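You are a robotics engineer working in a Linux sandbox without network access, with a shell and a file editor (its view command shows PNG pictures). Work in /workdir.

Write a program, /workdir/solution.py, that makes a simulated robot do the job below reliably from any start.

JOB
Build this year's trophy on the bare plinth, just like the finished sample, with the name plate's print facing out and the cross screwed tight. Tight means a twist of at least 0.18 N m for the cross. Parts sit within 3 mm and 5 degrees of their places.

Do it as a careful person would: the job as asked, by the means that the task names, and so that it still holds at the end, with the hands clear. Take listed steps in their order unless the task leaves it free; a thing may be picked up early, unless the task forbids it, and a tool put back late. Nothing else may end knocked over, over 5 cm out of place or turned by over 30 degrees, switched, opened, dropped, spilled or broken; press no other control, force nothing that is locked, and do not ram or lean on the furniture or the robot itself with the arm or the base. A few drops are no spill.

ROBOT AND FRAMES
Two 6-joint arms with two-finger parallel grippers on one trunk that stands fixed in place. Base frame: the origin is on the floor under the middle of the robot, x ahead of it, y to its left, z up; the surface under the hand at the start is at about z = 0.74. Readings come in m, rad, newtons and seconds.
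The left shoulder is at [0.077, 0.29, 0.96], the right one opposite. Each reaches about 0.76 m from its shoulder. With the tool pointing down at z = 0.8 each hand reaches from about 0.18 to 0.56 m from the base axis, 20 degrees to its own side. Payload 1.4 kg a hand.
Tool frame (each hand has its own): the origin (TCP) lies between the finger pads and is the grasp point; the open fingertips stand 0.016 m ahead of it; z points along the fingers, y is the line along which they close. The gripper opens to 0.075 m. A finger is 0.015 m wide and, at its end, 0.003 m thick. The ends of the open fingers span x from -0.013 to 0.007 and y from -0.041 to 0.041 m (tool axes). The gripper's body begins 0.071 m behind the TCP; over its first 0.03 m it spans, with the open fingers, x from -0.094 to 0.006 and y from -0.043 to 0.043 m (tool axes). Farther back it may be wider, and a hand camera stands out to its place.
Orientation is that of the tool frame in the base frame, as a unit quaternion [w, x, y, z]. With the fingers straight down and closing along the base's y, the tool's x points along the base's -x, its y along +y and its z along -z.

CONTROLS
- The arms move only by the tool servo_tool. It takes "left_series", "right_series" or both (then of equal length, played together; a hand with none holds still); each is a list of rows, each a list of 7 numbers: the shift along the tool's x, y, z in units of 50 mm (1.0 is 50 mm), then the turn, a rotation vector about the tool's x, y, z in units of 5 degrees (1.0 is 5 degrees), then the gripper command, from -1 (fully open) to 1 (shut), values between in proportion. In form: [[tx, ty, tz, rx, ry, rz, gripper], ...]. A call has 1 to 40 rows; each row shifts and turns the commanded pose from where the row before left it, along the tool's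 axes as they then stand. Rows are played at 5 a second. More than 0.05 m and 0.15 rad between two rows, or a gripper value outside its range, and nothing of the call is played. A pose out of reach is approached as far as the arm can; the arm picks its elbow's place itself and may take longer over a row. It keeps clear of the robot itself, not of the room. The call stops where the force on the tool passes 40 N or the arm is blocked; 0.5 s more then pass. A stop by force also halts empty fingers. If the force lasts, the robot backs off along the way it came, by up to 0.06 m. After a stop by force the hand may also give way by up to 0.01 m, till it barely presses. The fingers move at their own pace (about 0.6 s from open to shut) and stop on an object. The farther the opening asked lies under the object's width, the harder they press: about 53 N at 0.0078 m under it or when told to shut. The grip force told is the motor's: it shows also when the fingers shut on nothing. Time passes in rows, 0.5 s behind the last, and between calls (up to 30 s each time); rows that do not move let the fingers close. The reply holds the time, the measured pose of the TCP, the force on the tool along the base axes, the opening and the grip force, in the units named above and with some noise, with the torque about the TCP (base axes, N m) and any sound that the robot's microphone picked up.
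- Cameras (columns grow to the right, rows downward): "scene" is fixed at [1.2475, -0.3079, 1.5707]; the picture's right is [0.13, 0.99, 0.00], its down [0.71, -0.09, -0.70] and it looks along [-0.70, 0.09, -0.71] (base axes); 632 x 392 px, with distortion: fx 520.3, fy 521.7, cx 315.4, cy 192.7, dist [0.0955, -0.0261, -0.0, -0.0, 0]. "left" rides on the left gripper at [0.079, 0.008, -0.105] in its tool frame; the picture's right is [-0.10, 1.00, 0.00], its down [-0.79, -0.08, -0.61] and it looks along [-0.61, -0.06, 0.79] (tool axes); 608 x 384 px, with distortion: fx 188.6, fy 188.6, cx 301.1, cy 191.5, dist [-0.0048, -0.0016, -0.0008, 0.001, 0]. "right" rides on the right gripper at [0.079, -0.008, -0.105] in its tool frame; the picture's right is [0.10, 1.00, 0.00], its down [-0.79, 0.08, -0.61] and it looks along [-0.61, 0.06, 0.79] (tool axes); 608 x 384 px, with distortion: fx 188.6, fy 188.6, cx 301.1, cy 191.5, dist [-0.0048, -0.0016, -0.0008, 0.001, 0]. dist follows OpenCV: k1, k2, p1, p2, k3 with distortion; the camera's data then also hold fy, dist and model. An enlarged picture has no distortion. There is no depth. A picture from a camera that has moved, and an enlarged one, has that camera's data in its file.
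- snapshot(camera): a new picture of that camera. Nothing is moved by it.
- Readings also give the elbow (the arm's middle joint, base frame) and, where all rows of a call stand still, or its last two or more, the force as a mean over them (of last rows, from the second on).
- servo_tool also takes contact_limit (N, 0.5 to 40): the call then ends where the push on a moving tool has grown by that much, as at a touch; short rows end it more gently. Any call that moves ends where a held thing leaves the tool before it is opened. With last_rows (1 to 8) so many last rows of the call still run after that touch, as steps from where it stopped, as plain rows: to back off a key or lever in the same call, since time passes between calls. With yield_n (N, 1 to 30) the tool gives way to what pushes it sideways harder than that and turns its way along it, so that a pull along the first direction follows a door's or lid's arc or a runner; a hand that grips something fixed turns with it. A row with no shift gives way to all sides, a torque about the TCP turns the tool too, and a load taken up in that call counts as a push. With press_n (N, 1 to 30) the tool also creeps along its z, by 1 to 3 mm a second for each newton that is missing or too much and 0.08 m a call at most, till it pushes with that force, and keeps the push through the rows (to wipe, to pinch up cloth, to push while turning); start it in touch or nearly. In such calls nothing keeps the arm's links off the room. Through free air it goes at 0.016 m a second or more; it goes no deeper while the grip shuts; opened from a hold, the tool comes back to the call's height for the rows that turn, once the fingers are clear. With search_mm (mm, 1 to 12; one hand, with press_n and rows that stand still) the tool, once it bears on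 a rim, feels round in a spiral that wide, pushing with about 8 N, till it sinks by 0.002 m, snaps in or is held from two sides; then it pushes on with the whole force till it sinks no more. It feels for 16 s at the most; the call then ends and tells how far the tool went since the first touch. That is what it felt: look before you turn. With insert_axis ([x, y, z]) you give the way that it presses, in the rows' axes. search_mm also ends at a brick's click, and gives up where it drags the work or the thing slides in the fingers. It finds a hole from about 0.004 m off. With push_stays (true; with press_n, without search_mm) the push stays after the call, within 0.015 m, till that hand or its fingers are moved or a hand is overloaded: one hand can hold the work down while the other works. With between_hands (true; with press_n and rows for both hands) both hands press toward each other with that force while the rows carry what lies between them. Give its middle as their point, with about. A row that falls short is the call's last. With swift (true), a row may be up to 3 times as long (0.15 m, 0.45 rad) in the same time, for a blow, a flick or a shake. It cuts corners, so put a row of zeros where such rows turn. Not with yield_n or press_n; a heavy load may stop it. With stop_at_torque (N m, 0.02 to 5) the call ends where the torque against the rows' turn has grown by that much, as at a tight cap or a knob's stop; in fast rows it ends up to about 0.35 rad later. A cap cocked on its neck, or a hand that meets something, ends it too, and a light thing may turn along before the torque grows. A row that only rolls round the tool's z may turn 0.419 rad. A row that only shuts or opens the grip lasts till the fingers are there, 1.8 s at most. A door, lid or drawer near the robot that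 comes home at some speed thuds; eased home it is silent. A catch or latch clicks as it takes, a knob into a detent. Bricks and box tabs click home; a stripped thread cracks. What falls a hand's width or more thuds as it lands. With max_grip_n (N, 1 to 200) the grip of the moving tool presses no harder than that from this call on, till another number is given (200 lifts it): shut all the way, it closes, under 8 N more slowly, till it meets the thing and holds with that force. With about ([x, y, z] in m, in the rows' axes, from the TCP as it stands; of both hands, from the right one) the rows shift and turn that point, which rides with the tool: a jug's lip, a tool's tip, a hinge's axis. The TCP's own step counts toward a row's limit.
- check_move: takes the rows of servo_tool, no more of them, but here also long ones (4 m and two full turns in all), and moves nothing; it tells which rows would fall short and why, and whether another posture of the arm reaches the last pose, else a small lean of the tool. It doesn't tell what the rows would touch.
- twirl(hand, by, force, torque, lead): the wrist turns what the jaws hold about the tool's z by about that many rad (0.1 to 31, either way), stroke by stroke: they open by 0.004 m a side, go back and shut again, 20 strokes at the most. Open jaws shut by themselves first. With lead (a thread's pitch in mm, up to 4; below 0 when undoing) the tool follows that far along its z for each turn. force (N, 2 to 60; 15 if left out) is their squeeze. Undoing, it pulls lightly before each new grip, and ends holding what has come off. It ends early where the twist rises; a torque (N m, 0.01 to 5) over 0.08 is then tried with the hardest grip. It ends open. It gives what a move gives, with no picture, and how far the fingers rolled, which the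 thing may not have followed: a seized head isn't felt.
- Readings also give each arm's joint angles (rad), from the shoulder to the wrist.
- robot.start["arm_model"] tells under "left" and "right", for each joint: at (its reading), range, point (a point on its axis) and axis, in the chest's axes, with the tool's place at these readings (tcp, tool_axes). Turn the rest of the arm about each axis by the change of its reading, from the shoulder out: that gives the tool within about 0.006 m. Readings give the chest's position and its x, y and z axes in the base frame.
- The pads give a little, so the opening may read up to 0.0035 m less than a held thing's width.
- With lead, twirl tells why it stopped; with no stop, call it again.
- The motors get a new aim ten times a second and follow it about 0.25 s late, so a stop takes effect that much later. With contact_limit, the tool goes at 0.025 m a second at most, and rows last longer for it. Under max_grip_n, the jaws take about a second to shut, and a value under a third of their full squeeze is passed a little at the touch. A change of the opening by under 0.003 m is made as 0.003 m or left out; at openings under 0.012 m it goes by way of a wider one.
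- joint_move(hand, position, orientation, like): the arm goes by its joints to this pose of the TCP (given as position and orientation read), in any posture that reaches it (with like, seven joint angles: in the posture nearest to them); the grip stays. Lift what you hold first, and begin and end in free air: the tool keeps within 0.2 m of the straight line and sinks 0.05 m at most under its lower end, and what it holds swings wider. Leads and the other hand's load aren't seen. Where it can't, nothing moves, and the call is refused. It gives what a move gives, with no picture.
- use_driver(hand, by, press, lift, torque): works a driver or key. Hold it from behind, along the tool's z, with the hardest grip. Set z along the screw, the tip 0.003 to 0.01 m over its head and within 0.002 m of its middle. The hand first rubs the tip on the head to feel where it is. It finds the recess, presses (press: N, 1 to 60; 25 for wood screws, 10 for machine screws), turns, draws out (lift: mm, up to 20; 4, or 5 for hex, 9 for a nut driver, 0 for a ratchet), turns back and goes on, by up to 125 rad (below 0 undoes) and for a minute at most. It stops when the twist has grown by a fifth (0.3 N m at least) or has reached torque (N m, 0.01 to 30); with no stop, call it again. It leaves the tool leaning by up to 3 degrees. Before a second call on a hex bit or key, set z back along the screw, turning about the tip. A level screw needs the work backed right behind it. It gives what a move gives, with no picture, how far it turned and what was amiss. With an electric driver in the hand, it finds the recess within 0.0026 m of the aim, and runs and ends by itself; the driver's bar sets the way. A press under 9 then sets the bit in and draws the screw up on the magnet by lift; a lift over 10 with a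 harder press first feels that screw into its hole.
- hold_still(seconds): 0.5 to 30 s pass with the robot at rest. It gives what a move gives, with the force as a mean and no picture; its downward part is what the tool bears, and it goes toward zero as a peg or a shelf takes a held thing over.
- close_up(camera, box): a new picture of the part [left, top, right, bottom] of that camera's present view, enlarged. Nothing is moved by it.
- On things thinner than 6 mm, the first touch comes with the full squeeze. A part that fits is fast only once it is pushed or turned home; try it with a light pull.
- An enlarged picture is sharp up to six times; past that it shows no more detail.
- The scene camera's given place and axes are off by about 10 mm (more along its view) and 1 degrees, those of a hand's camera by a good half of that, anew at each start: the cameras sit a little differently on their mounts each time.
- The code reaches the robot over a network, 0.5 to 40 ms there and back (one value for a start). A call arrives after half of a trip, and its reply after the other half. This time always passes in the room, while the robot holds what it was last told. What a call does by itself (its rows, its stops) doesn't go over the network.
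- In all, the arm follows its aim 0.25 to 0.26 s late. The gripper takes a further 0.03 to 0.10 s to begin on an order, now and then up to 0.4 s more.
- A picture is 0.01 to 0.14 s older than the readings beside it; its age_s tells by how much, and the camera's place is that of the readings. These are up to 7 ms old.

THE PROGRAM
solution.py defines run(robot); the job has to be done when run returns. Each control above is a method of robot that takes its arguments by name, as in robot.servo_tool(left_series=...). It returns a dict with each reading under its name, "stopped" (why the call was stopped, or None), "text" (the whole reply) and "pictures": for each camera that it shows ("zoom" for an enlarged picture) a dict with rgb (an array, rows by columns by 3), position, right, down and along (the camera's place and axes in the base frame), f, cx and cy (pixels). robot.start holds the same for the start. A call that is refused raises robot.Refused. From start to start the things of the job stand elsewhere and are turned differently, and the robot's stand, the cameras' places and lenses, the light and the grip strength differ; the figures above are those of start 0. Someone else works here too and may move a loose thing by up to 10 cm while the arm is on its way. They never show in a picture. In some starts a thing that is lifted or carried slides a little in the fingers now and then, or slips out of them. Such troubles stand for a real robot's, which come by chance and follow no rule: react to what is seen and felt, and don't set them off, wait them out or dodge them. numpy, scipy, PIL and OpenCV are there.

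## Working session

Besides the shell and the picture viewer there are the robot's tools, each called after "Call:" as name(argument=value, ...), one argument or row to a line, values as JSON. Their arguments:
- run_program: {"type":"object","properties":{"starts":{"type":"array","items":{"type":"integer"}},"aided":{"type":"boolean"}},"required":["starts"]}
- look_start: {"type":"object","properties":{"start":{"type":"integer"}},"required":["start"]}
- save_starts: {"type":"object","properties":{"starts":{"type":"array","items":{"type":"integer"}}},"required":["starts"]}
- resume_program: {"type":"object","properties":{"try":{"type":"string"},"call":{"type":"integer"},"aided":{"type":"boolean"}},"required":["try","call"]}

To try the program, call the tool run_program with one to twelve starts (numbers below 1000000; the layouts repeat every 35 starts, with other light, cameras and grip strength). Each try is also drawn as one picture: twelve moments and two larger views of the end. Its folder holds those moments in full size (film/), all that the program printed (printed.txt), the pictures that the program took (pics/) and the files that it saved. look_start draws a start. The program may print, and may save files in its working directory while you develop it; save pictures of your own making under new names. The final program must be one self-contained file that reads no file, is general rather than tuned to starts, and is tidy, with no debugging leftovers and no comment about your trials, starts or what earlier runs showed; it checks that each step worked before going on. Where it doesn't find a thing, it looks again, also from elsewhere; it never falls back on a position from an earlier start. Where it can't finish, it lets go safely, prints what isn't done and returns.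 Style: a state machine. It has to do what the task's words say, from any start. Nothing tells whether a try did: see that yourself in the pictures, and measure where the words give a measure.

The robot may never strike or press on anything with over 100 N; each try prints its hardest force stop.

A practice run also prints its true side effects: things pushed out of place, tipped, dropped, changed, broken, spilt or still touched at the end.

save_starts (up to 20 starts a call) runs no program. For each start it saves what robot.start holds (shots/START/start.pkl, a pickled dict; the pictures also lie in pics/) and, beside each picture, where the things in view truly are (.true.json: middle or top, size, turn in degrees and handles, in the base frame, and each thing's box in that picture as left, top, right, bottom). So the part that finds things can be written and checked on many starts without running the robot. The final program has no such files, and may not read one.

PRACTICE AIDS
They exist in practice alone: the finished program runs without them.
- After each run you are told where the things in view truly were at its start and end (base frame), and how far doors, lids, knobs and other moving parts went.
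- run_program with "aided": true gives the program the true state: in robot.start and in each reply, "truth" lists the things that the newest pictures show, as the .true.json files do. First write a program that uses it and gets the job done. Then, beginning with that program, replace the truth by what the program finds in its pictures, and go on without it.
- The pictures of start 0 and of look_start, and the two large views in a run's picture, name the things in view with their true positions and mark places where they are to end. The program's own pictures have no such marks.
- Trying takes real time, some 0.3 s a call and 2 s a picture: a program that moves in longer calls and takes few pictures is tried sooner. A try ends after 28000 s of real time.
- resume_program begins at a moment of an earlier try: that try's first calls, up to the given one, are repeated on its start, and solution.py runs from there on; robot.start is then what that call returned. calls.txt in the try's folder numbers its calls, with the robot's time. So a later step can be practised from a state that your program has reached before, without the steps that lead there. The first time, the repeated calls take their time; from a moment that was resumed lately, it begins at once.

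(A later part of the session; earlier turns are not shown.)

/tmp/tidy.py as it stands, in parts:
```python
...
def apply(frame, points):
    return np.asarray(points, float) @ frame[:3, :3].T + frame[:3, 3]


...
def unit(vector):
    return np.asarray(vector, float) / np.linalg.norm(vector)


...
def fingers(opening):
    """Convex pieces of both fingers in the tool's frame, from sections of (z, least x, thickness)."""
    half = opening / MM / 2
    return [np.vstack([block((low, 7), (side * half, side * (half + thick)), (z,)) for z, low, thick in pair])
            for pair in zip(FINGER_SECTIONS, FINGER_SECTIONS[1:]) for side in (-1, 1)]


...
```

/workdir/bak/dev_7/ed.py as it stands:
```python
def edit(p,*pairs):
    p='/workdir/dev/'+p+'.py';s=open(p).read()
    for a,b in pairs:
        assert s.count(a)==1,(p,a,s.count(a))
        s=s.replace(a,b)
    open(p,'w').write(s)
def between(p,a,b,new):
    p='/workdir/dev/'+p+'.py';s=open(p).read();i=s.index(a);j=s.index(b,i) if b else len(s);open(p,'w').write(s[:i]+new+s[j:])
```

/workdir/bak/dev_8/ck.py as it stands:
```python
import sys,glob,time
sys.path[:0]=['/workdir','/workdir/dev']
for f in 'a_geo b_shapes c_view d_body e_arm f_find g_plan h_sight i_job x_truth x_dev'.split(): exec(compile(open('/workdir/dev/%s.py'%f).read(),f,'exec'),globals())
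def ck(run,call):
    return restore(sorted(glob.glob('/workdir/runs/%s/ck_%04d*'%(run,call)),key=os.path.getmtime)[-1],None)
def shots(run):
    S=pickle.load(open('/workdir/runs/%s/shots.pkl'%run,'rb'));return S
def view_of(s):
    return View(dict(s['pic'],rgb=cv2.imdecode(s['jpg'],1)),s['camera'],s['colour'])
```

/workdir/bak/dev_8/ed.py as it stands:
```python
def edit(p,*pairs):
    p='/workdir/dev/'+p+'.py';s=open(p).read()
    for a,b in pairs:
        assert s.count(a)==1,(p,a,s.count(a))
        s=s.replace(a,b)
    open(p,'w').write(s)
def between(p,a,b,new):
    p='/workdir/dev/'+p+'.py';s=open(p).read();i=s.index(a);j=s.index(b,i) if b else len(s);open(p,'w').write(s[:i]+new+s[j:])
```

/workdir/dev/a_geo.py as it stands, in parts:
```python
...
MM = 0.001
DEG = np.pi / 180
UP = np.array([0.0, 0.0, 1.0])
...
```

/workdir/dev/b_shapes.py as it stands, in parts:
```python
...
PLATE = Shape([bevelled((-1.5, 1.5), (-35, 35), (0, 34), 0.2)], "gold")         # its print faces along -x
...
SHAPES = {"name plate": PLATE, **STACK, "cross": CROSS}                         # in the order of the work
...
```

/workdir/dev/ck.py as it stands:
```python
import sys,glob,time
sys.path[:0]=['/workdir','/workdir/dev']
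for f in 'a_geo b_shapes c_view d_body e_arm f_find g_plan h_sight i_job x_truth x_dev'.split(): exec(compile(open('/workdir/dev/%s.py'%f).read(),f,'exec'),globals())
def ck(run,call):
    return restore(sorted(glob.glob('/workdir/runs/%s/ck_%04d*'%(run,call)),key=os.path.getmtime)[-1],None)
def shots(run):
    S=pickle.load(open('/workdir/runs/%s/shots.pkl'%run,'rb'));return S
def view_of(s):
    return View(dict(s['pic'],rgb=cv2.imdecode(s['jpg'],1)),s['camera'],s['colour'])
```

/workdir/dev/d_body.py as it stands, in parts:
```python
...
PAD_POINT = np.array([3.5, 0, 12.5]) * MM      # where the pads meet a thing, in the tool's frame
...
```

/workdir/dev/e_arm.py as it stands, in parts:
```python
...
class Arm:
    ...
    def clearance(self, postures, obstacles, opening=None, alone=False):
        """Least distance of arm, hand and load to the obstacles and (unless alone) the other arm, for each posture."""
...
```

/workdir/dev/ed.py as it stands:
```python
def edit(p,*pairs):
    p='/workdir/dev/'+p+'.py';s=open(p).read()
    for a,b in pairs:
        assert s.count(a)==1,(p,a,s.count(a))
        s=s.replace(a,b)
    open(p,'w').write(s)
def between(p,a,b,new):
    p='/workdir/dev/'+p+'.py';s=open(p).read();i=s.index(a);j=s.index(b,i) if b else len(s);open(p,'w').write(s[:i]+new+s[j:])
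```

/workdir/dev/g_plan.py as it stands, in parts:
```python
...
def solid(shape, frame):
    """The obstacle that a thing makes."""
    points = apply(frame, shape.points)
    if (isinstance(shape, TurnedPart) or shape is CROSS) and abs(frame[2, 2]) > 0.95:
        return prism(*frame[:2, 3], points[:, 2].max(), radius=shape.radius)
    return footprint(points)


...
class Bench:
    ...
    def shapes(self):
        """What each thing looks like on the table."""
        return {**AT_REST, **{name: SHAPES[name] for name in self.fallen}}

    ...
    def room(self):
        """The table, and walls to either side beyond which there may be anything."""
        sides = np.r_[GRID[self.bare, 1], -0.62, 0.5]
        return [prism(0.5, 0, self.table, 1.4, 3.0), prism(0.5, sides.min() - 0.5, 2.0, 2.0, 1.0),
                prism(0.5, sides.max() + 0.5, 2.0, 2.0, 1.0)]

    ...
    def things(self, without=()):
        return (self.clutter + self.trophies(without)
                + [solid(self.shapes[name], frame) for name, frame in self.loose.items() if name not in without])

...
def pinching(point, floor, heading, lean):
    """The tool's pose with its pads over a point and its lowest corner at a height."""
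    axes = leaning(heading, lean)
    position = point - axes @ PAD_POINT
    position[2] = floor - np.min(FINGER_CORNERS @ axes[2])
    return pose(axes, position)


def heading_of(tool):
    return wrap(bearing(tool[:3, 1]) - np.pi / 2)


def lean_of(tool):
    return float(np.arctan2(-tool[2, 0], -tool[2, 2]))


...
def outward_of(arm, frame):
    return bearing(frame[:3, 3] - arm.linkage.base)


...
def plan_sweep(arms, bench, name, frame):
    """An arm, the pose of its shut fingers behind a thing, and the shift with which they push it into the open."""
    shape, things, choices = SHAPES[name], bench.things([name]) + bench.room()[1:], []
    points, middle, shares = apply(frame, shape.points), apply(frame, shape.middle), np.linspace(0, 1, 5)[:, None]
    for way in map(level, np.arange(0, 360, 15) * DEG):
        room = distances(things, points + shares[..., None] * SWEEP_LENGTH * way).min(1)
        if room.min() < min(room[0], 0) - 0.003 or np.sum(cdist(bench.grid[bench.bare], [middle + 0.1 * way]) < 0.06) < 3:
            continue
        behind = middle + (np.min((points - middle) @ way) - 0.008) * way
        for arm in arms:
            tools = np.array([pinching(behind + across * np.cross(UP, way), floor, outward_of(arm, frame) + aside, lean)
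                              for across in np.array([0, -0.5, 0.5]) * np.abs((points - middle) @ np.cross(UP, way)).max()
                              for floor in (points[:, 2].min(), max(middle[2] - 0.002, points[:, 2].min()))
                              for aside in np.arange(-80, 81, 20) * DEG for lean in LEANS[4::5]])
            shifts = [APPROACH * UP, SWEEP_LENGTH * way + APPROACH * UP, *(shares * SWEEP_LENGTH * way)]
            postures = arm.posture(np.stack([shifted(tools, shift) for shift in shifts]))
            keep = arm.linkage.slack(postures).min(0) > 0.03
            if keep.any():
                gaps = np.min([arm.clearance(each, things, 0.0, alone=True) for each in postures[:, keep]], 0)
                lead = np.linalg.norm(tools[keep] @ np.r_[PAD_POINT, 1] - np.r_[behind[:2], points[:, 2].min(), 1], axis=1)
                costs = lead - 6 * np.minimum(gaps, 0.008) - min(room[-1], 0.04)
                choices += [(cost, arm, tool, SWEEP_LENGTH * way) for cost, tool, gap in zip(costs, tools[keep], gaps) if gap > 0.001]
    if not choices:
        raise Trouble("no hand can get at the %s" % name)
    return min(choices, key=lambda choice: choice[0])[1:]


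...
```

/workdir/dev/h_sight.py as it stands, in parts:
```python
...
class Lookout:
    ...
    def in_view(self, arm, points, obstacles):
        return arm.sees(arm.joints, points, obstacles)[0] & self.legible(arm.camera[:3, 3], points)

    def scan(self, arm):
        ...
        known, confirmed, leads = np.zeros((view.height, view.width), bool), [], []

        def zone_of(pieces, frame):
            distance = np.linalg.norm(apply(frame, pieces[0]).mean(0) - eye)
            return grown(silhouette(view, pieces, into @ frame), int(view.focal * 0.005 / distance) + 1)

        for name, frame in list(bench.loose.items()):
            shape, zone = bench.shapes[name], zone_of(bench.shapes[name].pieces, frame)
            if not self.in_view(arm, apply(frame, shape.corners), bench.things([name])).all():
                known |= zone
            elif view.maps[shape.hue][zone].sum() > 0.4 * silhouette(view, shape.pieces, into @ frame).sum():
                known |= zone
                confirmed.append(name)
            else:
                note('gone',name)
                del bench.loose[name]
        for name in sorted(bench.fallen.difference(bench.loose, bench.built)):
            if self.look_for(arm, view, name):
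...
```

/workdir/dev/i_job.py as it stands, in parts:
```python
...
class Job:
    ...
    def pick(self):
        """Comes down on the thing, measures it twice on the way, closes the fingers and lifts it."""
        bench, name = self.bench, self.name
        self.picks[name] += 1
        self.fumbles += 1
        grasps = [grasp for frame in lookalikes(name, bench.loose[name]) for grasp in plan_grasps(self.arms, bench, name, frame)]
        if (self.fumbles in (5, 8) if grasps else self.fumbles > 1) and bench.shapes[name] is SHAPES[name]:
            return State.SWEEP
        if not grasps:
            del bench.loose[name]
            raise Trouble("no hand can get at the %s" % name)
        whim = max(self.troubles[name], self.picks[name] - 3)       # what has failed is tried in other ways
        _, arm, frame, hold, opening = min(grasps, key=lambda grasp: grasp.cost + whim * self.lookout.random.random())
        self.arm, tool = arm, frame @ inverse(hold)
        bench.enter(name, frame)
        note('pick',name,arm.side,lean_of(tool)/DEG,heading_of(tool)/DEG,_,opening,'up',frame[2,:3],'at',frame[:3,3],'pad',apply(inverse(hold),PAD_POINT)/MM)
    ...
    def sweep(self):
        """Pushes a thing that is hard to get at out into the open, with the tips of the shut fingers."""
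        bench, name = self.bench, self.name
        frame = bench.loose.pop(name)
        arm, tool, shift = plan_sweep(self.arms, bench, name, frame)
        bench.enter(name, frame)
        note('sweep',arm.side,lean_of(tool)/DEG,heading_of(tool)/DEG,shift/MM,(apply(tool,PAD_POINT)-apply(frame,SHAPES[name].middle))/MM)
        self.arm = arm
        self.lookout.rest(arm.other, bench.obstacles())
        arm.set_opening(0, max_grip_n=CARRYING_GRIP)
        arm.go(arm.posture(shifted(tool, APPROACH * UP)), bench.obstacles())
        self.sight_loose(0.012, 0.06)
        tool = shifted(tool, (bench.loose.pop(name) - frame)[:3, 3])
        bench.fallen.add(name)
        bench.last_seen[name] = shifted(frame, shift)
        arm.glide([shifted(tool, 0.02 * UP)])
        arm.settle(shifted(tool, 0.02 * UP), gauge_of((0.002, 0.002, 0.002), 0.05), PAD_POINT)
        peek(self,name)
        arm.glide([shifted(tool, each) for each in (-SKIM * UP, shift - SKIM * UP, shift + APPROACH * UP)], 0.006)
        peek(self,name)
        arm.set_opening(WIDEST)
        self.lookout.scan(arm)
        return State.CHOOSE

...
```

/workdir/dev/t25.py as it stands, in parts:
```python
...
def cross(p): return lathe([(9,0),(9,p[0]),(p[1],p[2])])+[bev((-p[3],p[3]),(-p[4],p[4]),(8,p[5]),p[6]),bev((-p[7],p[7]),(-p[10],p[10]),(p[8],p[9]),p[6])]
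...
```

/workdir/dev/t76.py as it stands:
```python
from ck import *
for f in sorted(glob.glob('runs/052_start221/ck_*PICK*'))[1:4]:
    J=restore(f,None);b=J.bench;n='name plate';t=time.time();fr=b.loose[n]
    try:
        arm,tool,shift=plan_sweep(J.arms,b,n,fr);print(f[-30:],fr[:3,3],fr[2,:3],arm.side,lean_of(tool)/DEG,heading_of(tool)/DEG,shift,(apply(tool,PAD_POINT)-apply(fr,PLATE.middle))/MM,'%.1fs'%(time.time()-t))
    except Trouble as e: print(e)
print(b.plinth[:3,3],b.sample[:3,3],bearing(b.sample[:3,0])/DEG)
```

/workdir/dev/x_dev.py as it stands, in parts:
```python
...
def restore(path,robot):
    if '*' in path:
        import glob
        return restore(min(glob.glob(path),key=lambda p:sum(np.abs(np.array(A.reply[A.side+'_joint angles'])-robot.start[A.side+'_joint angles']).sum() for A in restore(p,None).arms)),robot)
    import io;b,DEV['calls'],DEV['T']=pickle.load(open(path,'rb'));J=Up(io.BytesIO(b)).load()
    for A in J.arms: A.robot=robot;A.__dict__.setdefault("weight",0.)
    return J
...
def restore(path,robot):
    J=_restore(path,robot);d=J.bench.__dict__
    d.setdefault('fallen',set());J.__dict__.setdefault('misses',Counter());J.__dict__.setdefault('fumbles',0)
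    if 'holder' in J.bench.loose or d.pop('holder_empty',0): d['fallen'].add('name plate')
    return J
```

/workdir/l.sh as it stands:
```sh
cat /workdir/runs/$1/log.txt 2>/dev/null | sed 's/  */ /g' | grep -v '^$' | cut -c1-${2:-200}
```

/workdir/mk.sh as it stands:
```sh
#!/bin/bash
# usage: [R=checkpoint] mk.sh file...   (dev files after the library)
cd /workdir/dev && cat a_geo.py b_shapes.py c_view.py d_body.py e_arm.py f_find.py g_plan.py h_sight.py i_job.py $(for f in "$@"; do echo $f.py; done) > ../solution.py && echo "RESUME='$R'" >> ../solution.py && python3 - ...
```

View /workdir/v/a.png

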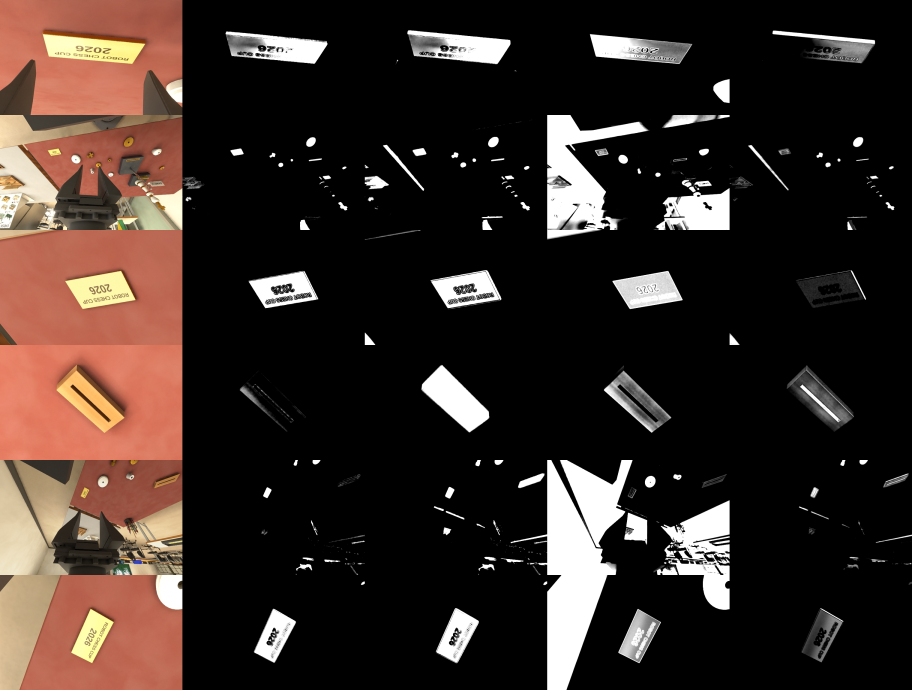

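```bash
cd /workdir && R='/workdir/runs/055_start221/ck_04[02]*_[PC][IH]*.pkl' ./mk.sh x_truth x_dev e28 && echo "STOP_AFTER=4" >> solution.py && ls runs/055_start221/ck_04[02]*_[PC][IH]*.pkl
```

```text
runs/055_start221/ck_0408_PICK_name_plate.pkl
runs/055_start221/ck_0425_CHOOSE_name_plate.pkl
```

Call:
resume_program(
  try="055_start221",
  call=408,
  aided=true,
)

```text
start 221: the program ran to its end; ended at 922 s after 184 calls; force stops 0; side effects: none; picture: runs/056_start221/film.png
truly, at the start (base frame, m): round foot middle [0.327, -0.362, 0.747], turned -27.0 degrees; large ring middle [0.269, -0.05, 0.745], turned -39.0 degrees; cone middle [0.32, 0.311, 0.753], turned 82.0 degrees; medium ring middle [0.39, -0.219, 0.745], turned -175.0 degrees; stem middle [0.43, -0.268, 0.757], turned -101.0 degrees; small ring middle [0.478, 0.237, 0.745], turned 58.0 degrees; collar middle [0.493, -0.126, 0.747], turned -8.0 degrees; neck middle [0.361, -0.147, 0.747], turned -91.0 degrees; crown middle [0.341, 0.119, 0.756], turned -96.0 degrees; name plate middle [0.625, -0.181, 0.76], turned -125.0 degrees; cross middle [0.313, -0.267, 0.748], turned -160.0 degrees; bare plinth middle [0.42, -0.01, 0.84], turned -90.0 degrees; plate holder middle [0.625, -0.181, 0.746], turned -125.0 degrees; finished trophy middle [0.576, 0.102, 0.857], turned -89.0 degrees
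truly, at the end (base frame, m): round foot middle [0.327, -0.362, 0.747], turned -27.0 degrees; large ring middle [0.269, -0.05, 0.745], turned -39.0 degrees; cone middle [0.32, 0.311, 0.753], turned 82.0 degrees; medium ring middle [0.39, -0.219, 0.745], turned -175.0 degrees; stem middle [0.43, -0.268, 0.757], turned -101.0 degrees; small ring middle [0.478, 0.237, 0.745], turned 58.0 degrees; collar middle [0.493, -0.126, 0.747], turned -8.0 degrees; neck middle [0.361, -0.147, 0.747], turned -91.0 degrees; crown middle [0.341, 0.119, 0.756], turned -96.0 degrees; name plate middle [0.454, -0.36, 0.757], turned -9.0 degrees; cross middle [0.313, -0.267, 0.748], turned -160.0 degrees
Trouble in PICK: the right hand is held back by something
Trouble in PICK: the right hand is held back by something
Not done: the name plate is not in its place; the round foot is not in its place; the large ring is not in its place; the cone is not in its place; the medium ring is not in its place; the stem is not in its place; the small ring is not in its place; the collar is not in its place; the neck is not in its place; the crown is not in its place; the cross is not in its place; the cross is not screwed tight
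real time 437
```

Call:
resume_program(
  try="055_start221",
  call=425,
  aided=true,
)

```text
start 221: the program ran to its end; ended at 895 s after 157 calls; force stops 0; side effects: cup plate is still touched; picture: runs/057_start221/film.png
truly, at the start (base frame, m): round foot middle [0.327, -0.362, 0.747], turned -27.0 degrees; large ring middle [0.269, -0.05, 0.745], turned -39.0 degrees; cone middle [0.32, 0.311, 0.753], turned 82.0 degrees; medium ring middle [0.39, -0.219, 0.745], turned -175.0 degrees; stem middle [0.43, -0.268, 0.757], turned -101.0 degrees; small ring middle [0.478, 0.237, 0.745], turned 58.0 degrees; collar middle [0.493, -0.126, 0.747], turned -8.0 degrees; neck middle [0.361, -0.147, 0.747], turned -91.0 degrees; crown middle [0.341, 0.119, 0.756], turned -96.0 degrees; name plate middle [0.625, -0.181, 0.76], turned -125.0 degrees; cross middle [0.313, -0.267, 0.748], turned -160.0 degrees; bare plinth middle [0.42, -0.01, 0.84], turned -90.0 degrees; plate holder middle [0.625, -0.181, 0.746], turned -125.0 degrees; finished trophy middle [0.576, 0.102, 0.857], turned -89.0 degrees
truly, at the end (base frame, m): round foot middle [0.327, -0.362, 0.747], turned -27.0 degrees; large ring middle [0.269, -0.05, 0.745], turned -39.0 degrees; cone middle [0.32, 0.311, 0.753], turned 82.0 degrees; medium ring middle [0.39, -0.219, 0.745], turned -175.0 degrees; stem middle [0.43, -0.268, 0.757], turned -101.0 degrees; small ring middle [0.478, 0.237, 0.745], turned 58.0 degrees; collar middle [0.493, -0.126, 0.747], turned -8.0 degrees; neck middle [0.361, -0.147, 0.747], turned -91.0 degrees; crown middle [0.341, 0.119, 0.756], turned -96.0 degrees; name plate middle [0.454, -0.36, 0.832], turned -9.0 degrees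; cross middle [0.313, -0.267, 0.748], turned -160.0 degrees; plate holder middle [0.623, -0.182, 0.746], turned -125.0 degrees; pencil middle [0.773, -0.494, 0.829], turned -29.0 degrees; bare plinth middle [0.42, -0.01, 0.84], turned -90.0 degrees; pen middle [0.776, -0.525, 0.815], turned 29.0 degrees; marker pen middle [0.803, -0.493, 0.811], turned 17.0 degrees
Trouble in SET_DOWN: there is no free place to put the name plate
Trouble in SET_DOWN: there is no free place to put the name plate
real time 212
```

```bash
cd /workdir; sh l.sh 056_start221 200 | grep -v "survey\|clutter\|print\|identify" | head -70; echo; sh l.sh 057_start221 200 | grep -v "survey\|clutter\|settle\|print\|identify" | head -60
```

```text
408[-1] == PICK name plate
408[-1] pick name plate right 36.00 0.21 1.75 0.07 up [-0. -0. 1.] at [ 0.26 -0.48 0.74] pad [-0. -0. 22.89]
412[0] gone name plate
413[1] fallen name plate 1.69 [1.58, 1.62, 1.61, 1.15, 1.11, 0.82, 0.64, 1.69, 0.56, 1.08] [ 0.4 -0.42 0.74] [-1. -0.02 0.04]
413[1] == CHOOSE name plate
413[1] == READ_PLATE name plate
418[2] measure name plate 0.99 0.98 [ -0.6 -8.7 -5.4 -57.8 53.7 21.3]
418[2] == PICK name plate
418[2] pick name plate right 48.00 -24.16 21.23 0.07 up [1. 0. 0.] at [ 0.43 -0.44 0.74] pad [ 4.94 0. 24. ]
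423[4] measure name plate 0.97 0.85 [ 4.2 -0.7 -0.7 -9.1 -29. -0.8]
426[5] measure name plate 0.98 0.40 [ 1.3 0.1 -2.1 -17.4 -5.6 0.8]
429[5] settle [ 0.2 -0.6 0.1 -0.2 0.7 -0.5]
433[5] settle [-0.2 -0.1 0.4 -0.3 -0.1 -0.1]
436[5] closed 69.00 70.07
438[5] == ROUTE name plate
439[6] measure name plate 0.99 0.41 [-0.2 0.4 -0.1 14.1 -9.3 1.2]
439[6] == SET_DOWN name plate
439[6] relay [ 0.46 -0.36 0.74] -42.83 -100.32
442[7] measure name plate 1.00 0.36 [-0. -0.1 -0.2 -1.4 -0.2 -1.1]
444[7] settle [-0.3 0.4 -0.5 0.6 0.6 -0.1]
 truth [([0.454, -0.36, 0.757], -9.0, 180)]
456[13] == CHOOSE name plate
466[17] fallen name plate 1.85 [1.69, 1.75, 1.75, 1.43, 1.25, 1.63, 1.44, 1.85, 1.75, 0.71, 1.46, 1.29] [ 0.46 -0.36 0.74] [ 0. -0. 1.]
466[17] == READ_PLATE name plate
471[18] measure name plate 1.00 0.95 [-3.1 -4.2 1.6 -4.3 -2.1 7.5]
474[19] measure name plate 0.98 0.94 [ 7.6 1.8 -1.9 18.5 -49.2 39.3]
474[19] == PICK name plate
474[19] pick name plate right -6.00 -7.09 115.83 0.02 up [ 0.05 -0.02 -1. ] at [ 0.46 -0.37 0.77] pad [-0. 0. 26.]
479[21] measure name plate 0.80 0.73 [ -3.6 -0.5 2.2 -0.8 -78.9 43.2]
482[22] measure name plate 0.93 0.45 [ -0.7 1.3 -0.4 -30.4 41.7 5.3]
502[22] TROUBLE the right hand is held back by something
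502[22] == RECOVER name plate
 truth [([0.454, -0.36, 0.757], -9.0, 180)]
509[22] == CHOOSE name plate
509[22] == READ_PLATE name plate
516[23] measure name plate 0.93 0.96 [ -0. -0.6 -3.3 4.3 -81.4 -17.5]
519[24] measure name plate 0.99 0.95 [ 0.9 0.6 0.4 -3.7 152.9 21.4]
519[24] == PICK name plate
519[24] pick name plate right 30.00 -9.97 114.98 0.02 up [ 0.08 0.01 -1. ] at [ 0.46 -0.36 0.77] pad [-0. 0. 26.]
523[25] gone name plate
525[27] == CHOOSE name plate
531[29] fallen name plate 1.59 [1.36, 1.59, 1.59, 0.9, 1.59] [ 0.46 -0.36 0.74] [-0. 0. 1.]
531[29] == READ_PLATE name plate
536[30] measure name plate 0.95 0.93 [ 2.9 0.6 1.3 -2.8 -68.1 -6.1]
539[31] measure name plate 1.00 0.93 [ 7.3 -0.8 -0.4 8.7 -64.3 41.8]
539[31] == PICK name plate
539[31] pick name plate right 27.00 -7.73 115.13 0.02 up [ 0.06 -0.01 -1. ] at [ 0.46 -0.37 0.77] pad [-0. -0. 26.]
543[32] gone name plate
545[34] == CHOOSE name plate
557[40] fallen name plate 1.71 [1.46, 1.71, 1.71, 1.69, 1.04, 1.35, 1.1, 1.3, 1.39, 1.71, 1.03] [ 0.46 -0.36 0.74] [-0. 0. 1.]
557[40] == READ_PLATE name plate
562[41] measure name plate 0.99 0.94 [-3.1 3.7 1.2 10.9 76.8 6.8]
562[41] == PICK name plate
562[41] pick name plate right -15.00 -9.38 115.63 0.02 up [ 0.08 0.01 -1. ] at [ 0.46 -0.36 0.77] pad [-0. 0. 26.]
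567[43] measure name plate 0.88 0.80 [ -1.8 -1.6 1.5 2. -57.8 -1.7]
570[44] measure name plate 0.98 0.79 [ 0.1 -0.7 -0.2 -4.9 -47.9 7.9]
581[44] TROUBLE the right hand is held back by something
581[44] == RECOVER name plate
 truth [([0.454, -0.36, 0.757], -9.0, 180)]
588[44] == CHOOSE name plate
588[44] == FINISH name plate

425[-1] == CHOOSE name plate
433[1] fallen name plate 1.92 [1.8, 1.92, 1.92, 1.63, 1.67, 1.67, 1.55, 1.58, 1.92, 1.92, 1.61, 1.6] [ 0.4 -0.43 0.74] [-1. -0.01 -0.07]
433[1] == READ_PLATE name plate
438[2] measure name plate 1.00 0.98 [ 3.5 -0. 0.2 -15.6 11.5 21.7]
438[2] == PICK name plate
438[2] pick name plate right 45.00 -24.45 21.69 0.07 up [1. 0. 0.] at [ 0.43 -0.44 0.74] pad [ 4.95 0. 24. ]
443[4] measure name plate 0.96 0.86 [ 5.9 -1. 0.6 -1.5 -28.5 -0. ]
446[5] measure name plate 0.98 0.53 [ 1.9 -0. -2. -11.3 -3.7 -0.3]
460[5] closed 69.00 70.01
462[5] == ROUTE name plate
463[6] measure name plate 1.00 0.62 [ 0.1 0.2 0. 7.1 -6.1 1.4]
463[6] == SET_DOWN name plate
463[6] relay [ 0.46 -0.36 0.74] -45.87 -100.04
466[7] measure name plate 1.00 0.31 [-0.1 0.1 -0.5 5.2 -1.2 -3.4]
 truth [([0.454, -0.36, 0.757], -9.0, 180)]
480[13] == CHOOSE name plate
494[21] fallen name plate 1.58 [1.34, 1.58, 1.58, 0.91, 1.41] [ 0.46 -0.36 0.74] [ 0. -0.01 1. ]
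494[21] == READ_PLATE name plate
499[22] measure name plate 0.95 0.96 [-3.8 -2.5 1.7 -8.8 68.6 21.4]
502[23] measure name plate 0.99 0.96 [ 5.5 -1.2 -1. -3.4 -81.6 -7.3]
502[23] == PICK name plate
502[23] pick name plate right 33.00 -9.18 114.87 0.02 up [ 0.08 0. -1. ] at [ 0.46 -0.36 0.77] pad [-0. 0. 26.]
506[24] gone name plate
508[26] == CHOOSE name plate
526[32] fallen name plate 1.61 [1.47, 1.61, 1.61, 1.29, 1.48] [ 0.46 -0.36 0.74] [-0. 0.01 1. ]
526[32] == READ_PLATE name plate
531[33] measure name plate 0.97 0.94 [1.9 4.4 1.4 6.8 2.9 3.6]
534[34] measure name plate 1.00 0.94 [ 6.4 0.1 -0.4 0.5 -75.2 15.1]
534[34] == PICK name plate
534[34] pick name plate right 30.00 -8.67 114.99 0.02 up [ 0.08 0. -1. ] at [ 0.46 -0.36 0.77] pad [-0. 0. 26.]
538[35] gone name plate
540[37] == CHOOSE name plate
552[43] fallen name plate 1.81 [1.6, 1.81, 1.81, 1.81, 1.43, 1.09, 0.66, 1.81, 1.17, 1.43, 0.86, 1.12] [ 0.46 -0.36 0.74] [ 0. -0.01 1. ]
552[43] == READ_PLATE name plate
557[44] measure name plate 0.92 0.92 [-2.8 -0.1 1.6 -0.7 67.5 5.4]
560[45] measure name plate 1.00 0.95 [ 5.5 -2.6 -1. -1. -84.3 7. ]
560[45] == PICK name plate
560[45] pick name plate right 21.00 -9.00 115.30 0.02 up [ 0.08 0. -1. ] at [ 0.46 -0.36 0.77] pad [-0. 0. 26.]
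565[47] measure name plate 1.00 0.55 [ -0.5 -2.1 0.8 28.4 -78.2 18.1]
568[48] measure name plate 0.94 0.50 [-0.7 -0.6 -1.3 6.1 -6.1 -1.9]
572[48] closed 2.30 3.13
574[48] == ROUTE name plate
575[49] measure name plate 1.00 0.52 [-0.1 -0.1 -0.5 -8.7 -0.1 6. ]
575[49] == SET_DOWN name plate
575[49] TROUBLE there is no free place to put the name plate
575[49] == RECOVER name plate
 truth [([0.454, -0.359, 0.801], -9.0, 180)]
581[49] == ROUTE name plate
582[50] measure name plate 1.00 0.52 [ 0. 0.2 -0.2 -14.9 -0.5 5.3]
582[50] == SET_DOWN name plate
582[50] TROUBLE there is no free place to put the name plate
582[50] == RECOVER name plate
```

```bash
cd /workdir && cat > dev/t75.py <<'EOF'
from ed import edit,between
edit('g_plan',('''            tools = np.array([pinching(behind + across * np.cross(UP, way), floor, outward_of(arm, frame) + aside, lean)
                              for across in np.array([0, -0.5, 0.5]) * np.abs((points - middle) @ np.cross(UP, way)).max()
                              for floor in (points[:, 2].min(), max(middle[2] - 0.002, points[:, 2].min()))
''','''            tools = np.array([pinching(behind + across * np.cross(UP, way), floor, outward_of(arm, frame) + aside, lean)
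                              for across in np.array([0, -0.5, 0.5]) * np.abs((points - middle) @ np.cross(UP, way)).max()
'''),
('''    points, middle, shares = apply(frame, shape.points), apply(frame, shape.middle), np.linspace(0, 1, 5)[:, None]
''','''    points, middle, shares = apply(frame, shape.points), apply(frame, shape.middle), np.linspace(0, 1, 5)[:, None]
    floor = max(middle[2] - 0.002, points[:, 2].min())
'''),
('''                lead = np.linalg.norm(tools[keep] @ np.r_[PAD_POINT, 1] - np.r_[behind[:2], points[:, 2].min(), 1], axis=1)
                costs = lead - 6 * np.minimum(gaps, 0.008) - min(room[-1], 0.04)
''','''                gaps = np.minimum(gaps, arm.clearance(postures[2, keep], [solid(shape, frame)], 0.0, alone=True) + 0.004)
                costs = (np.linalg.norm(tools[keep] @ np.r_[PAD_POINT, 1] - np.r_[behind, 1], axis=1) - 6 * np.minimum(gaps, 0.008)
                         - min(room[-1], 0.04) - 0.2 * (shape is PLATE) * way @ frame[:3, 0])
'''),
('''with which they push it into the open."""''','''with which they push it into the open.

    A plate that stands is pushed over onto its back.
    """'''))
edit('i_job',('''        if (self.fumbles in (5, 8) if grasps else self.fumbles > 1) and bench.shapes[name] is SHAPES[name]:
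''','''        on_its_head = name == "name plate" and bench.loose[name][2, 2] < -0.9
        stuck = self.fumbles in (5, 8) if grasps else self.fumbles > 1
        if on_its_head and self.fumbles % 2 or stuck and bench.shapes[name] is SHAPES[name]:
'''),
('''        """Pushes a thing that is hard to get at out into the open, with the tips of the shut fingers."""''',
'''        """Pushes a thing with the tips of the shut fingers: out of a corner, or over if it is the plate on its head."""'''))
edit('h_sight',('''            if not self.in_view(arm, apply(frame, shape.corners), bench.things([name])).all():
''','''            edge_on = shape is PLATE and abs(unit(eye - frame[:3, 3]) @ frame[:3, 0]) < 0.3
            if edge_on or not self.in_view(arm, apply(frame, shape.corners), bench.things([name])).all():
'''))
EOF
cd dev && python3 t75.py && cd .. && OMP_NUM_THREADS=1 python3 dev/t76.py && cat > dev/t77.py <<'EOF'
from ck import *
for f in sorted(glob.glob('runs/05[567]_start221/ck_*PICK*')):
    J=restore(f,None);b=J.bench;n='name plate';t=time.time();fr=b.loose[n]
    if fr[2,2]<-.9 or '0174' in f:
        arm,tool,shift=plan_sweep(J.arms,b,n,fr);print(f[-30:],fr[:3,3],fr[:3,0],arm.side,lean_of(tool)/DEG,heading_of(tool)/DEG,shift,(apply(tool,PAD_POINT)-apply(fr,PLATE.middle))/MM,'%.1fs'%(time.time()-t))
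EOF
OMP_NUM_THREADS=1 python3 dev/t77.py
```

```text
21/ck_0153_PICK_name_plate.pkl [0.52 0.   0.76] [ 0.9  -0.41 -0.14] left 33.0 -52.879419851672964 [ 0.04 -0.06  0.  ] [-22.23  38.5    2.84] 1.5s
21/ck_0172_PICK_name_plate.pkl [0.52 0.   0.75] [ 0.9  -0.42 -0.13] left 33.0 -52.839629857451946 [ 0.04 -0.06  0.  ] [-22.14  38.35   2.84] 0.8s
21/ck_0192_PICK_name_plate.pkl [0.52 0.   0.75] [ 0.9  -0.42 -0.13] left 33.0 -52.83817663348826 [ 0.04 -0.06  0.  ] [-22.15  38.37   2.84] 1.4s
[ 0.44 -0.01  0.77] [0.6  0.1  0.77] 0.4187619076818377
21/ck_0174_PICK_name_plate.pkl [0.54 0.03 0.74] [0. 0. 1.] right 33.0 94.32928090093012 [-0.   -0.07  0.  ] [-18.62  30.34   3.34] 0.9s
21/ck_0344_PICK_name_plate.pkl [ 0.46 -0.36  0.77] [-0.16 -0.98  0.06] right 3.0 51.06440055904088 [-0.02 -0.07  0.  ] [ 3.6  13.45  1.68] 3.9s
21/ck_0474_PICK_name_plate.pkl [ 0.46 -0.37  0.77] [-0.12 -0.99  0.05] right 3.0 10.56247353007721 [-0.   -0.07  0.  ] [ 0.   14.61  1.68] 3.8s
21/ck_0519_PICK_name_plate.pkl [ 0.46 -0.36  0.77] [-0.17 -0.98  0.08] right 3.0 51.030713535074355 [-0.02 -0.07  0.  ] [ 3.6  13.44  1.68] 3.6s
21/ck_0539_PICK_name_plate.pkl [ 0.46 -0.37  0.77] [-0.13 -0.99  0.06] right 3.0 -9.31610573114965 [-0.02 -0.07  0.  ] [ 3.87 14.45  1.68] 3.8s
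21/ck_0562_PICK_name_plate.pkl [ 0.46 -0.36  0.77] [-0.16 -0.98  0.08] right 3.0 50.89590140411078 [-0.02 -0.07  0.  ] [ 3.67 13.69  1.68] 3.7s
21/ck_0502_PICK_name_plate.pkl [ 0.46 -0.36  0.77] [-0.16 -0.98  0.08] right 3.0 30.885160039964823 [-0.02 -0.07  0.  ] [ 3.72 13.88  1.68] 3.9s
21/ck_0534_PICK_name_plate.pkl [ 0.46 -0.36  0.77] [-0.15 -0.99  0.08] right 3.0 30.751469018466913 [-0.02 -0.07  0.  ] [ 3.77 14.08  1.68] 3.9s
21/ck_0560_PICK_name_plate.pkl [ 0.46 -0.36  0.77] [-0.16 -0.98  0.08] right 3.0 30.876338820239923 [-0.02 -0.07  0.  ] [ 3.76 14.04  1.68] 3.8s
```

```bash
cd /workdir
./mk.sh x_truth x_dev e28
```

```text
(no output)
```

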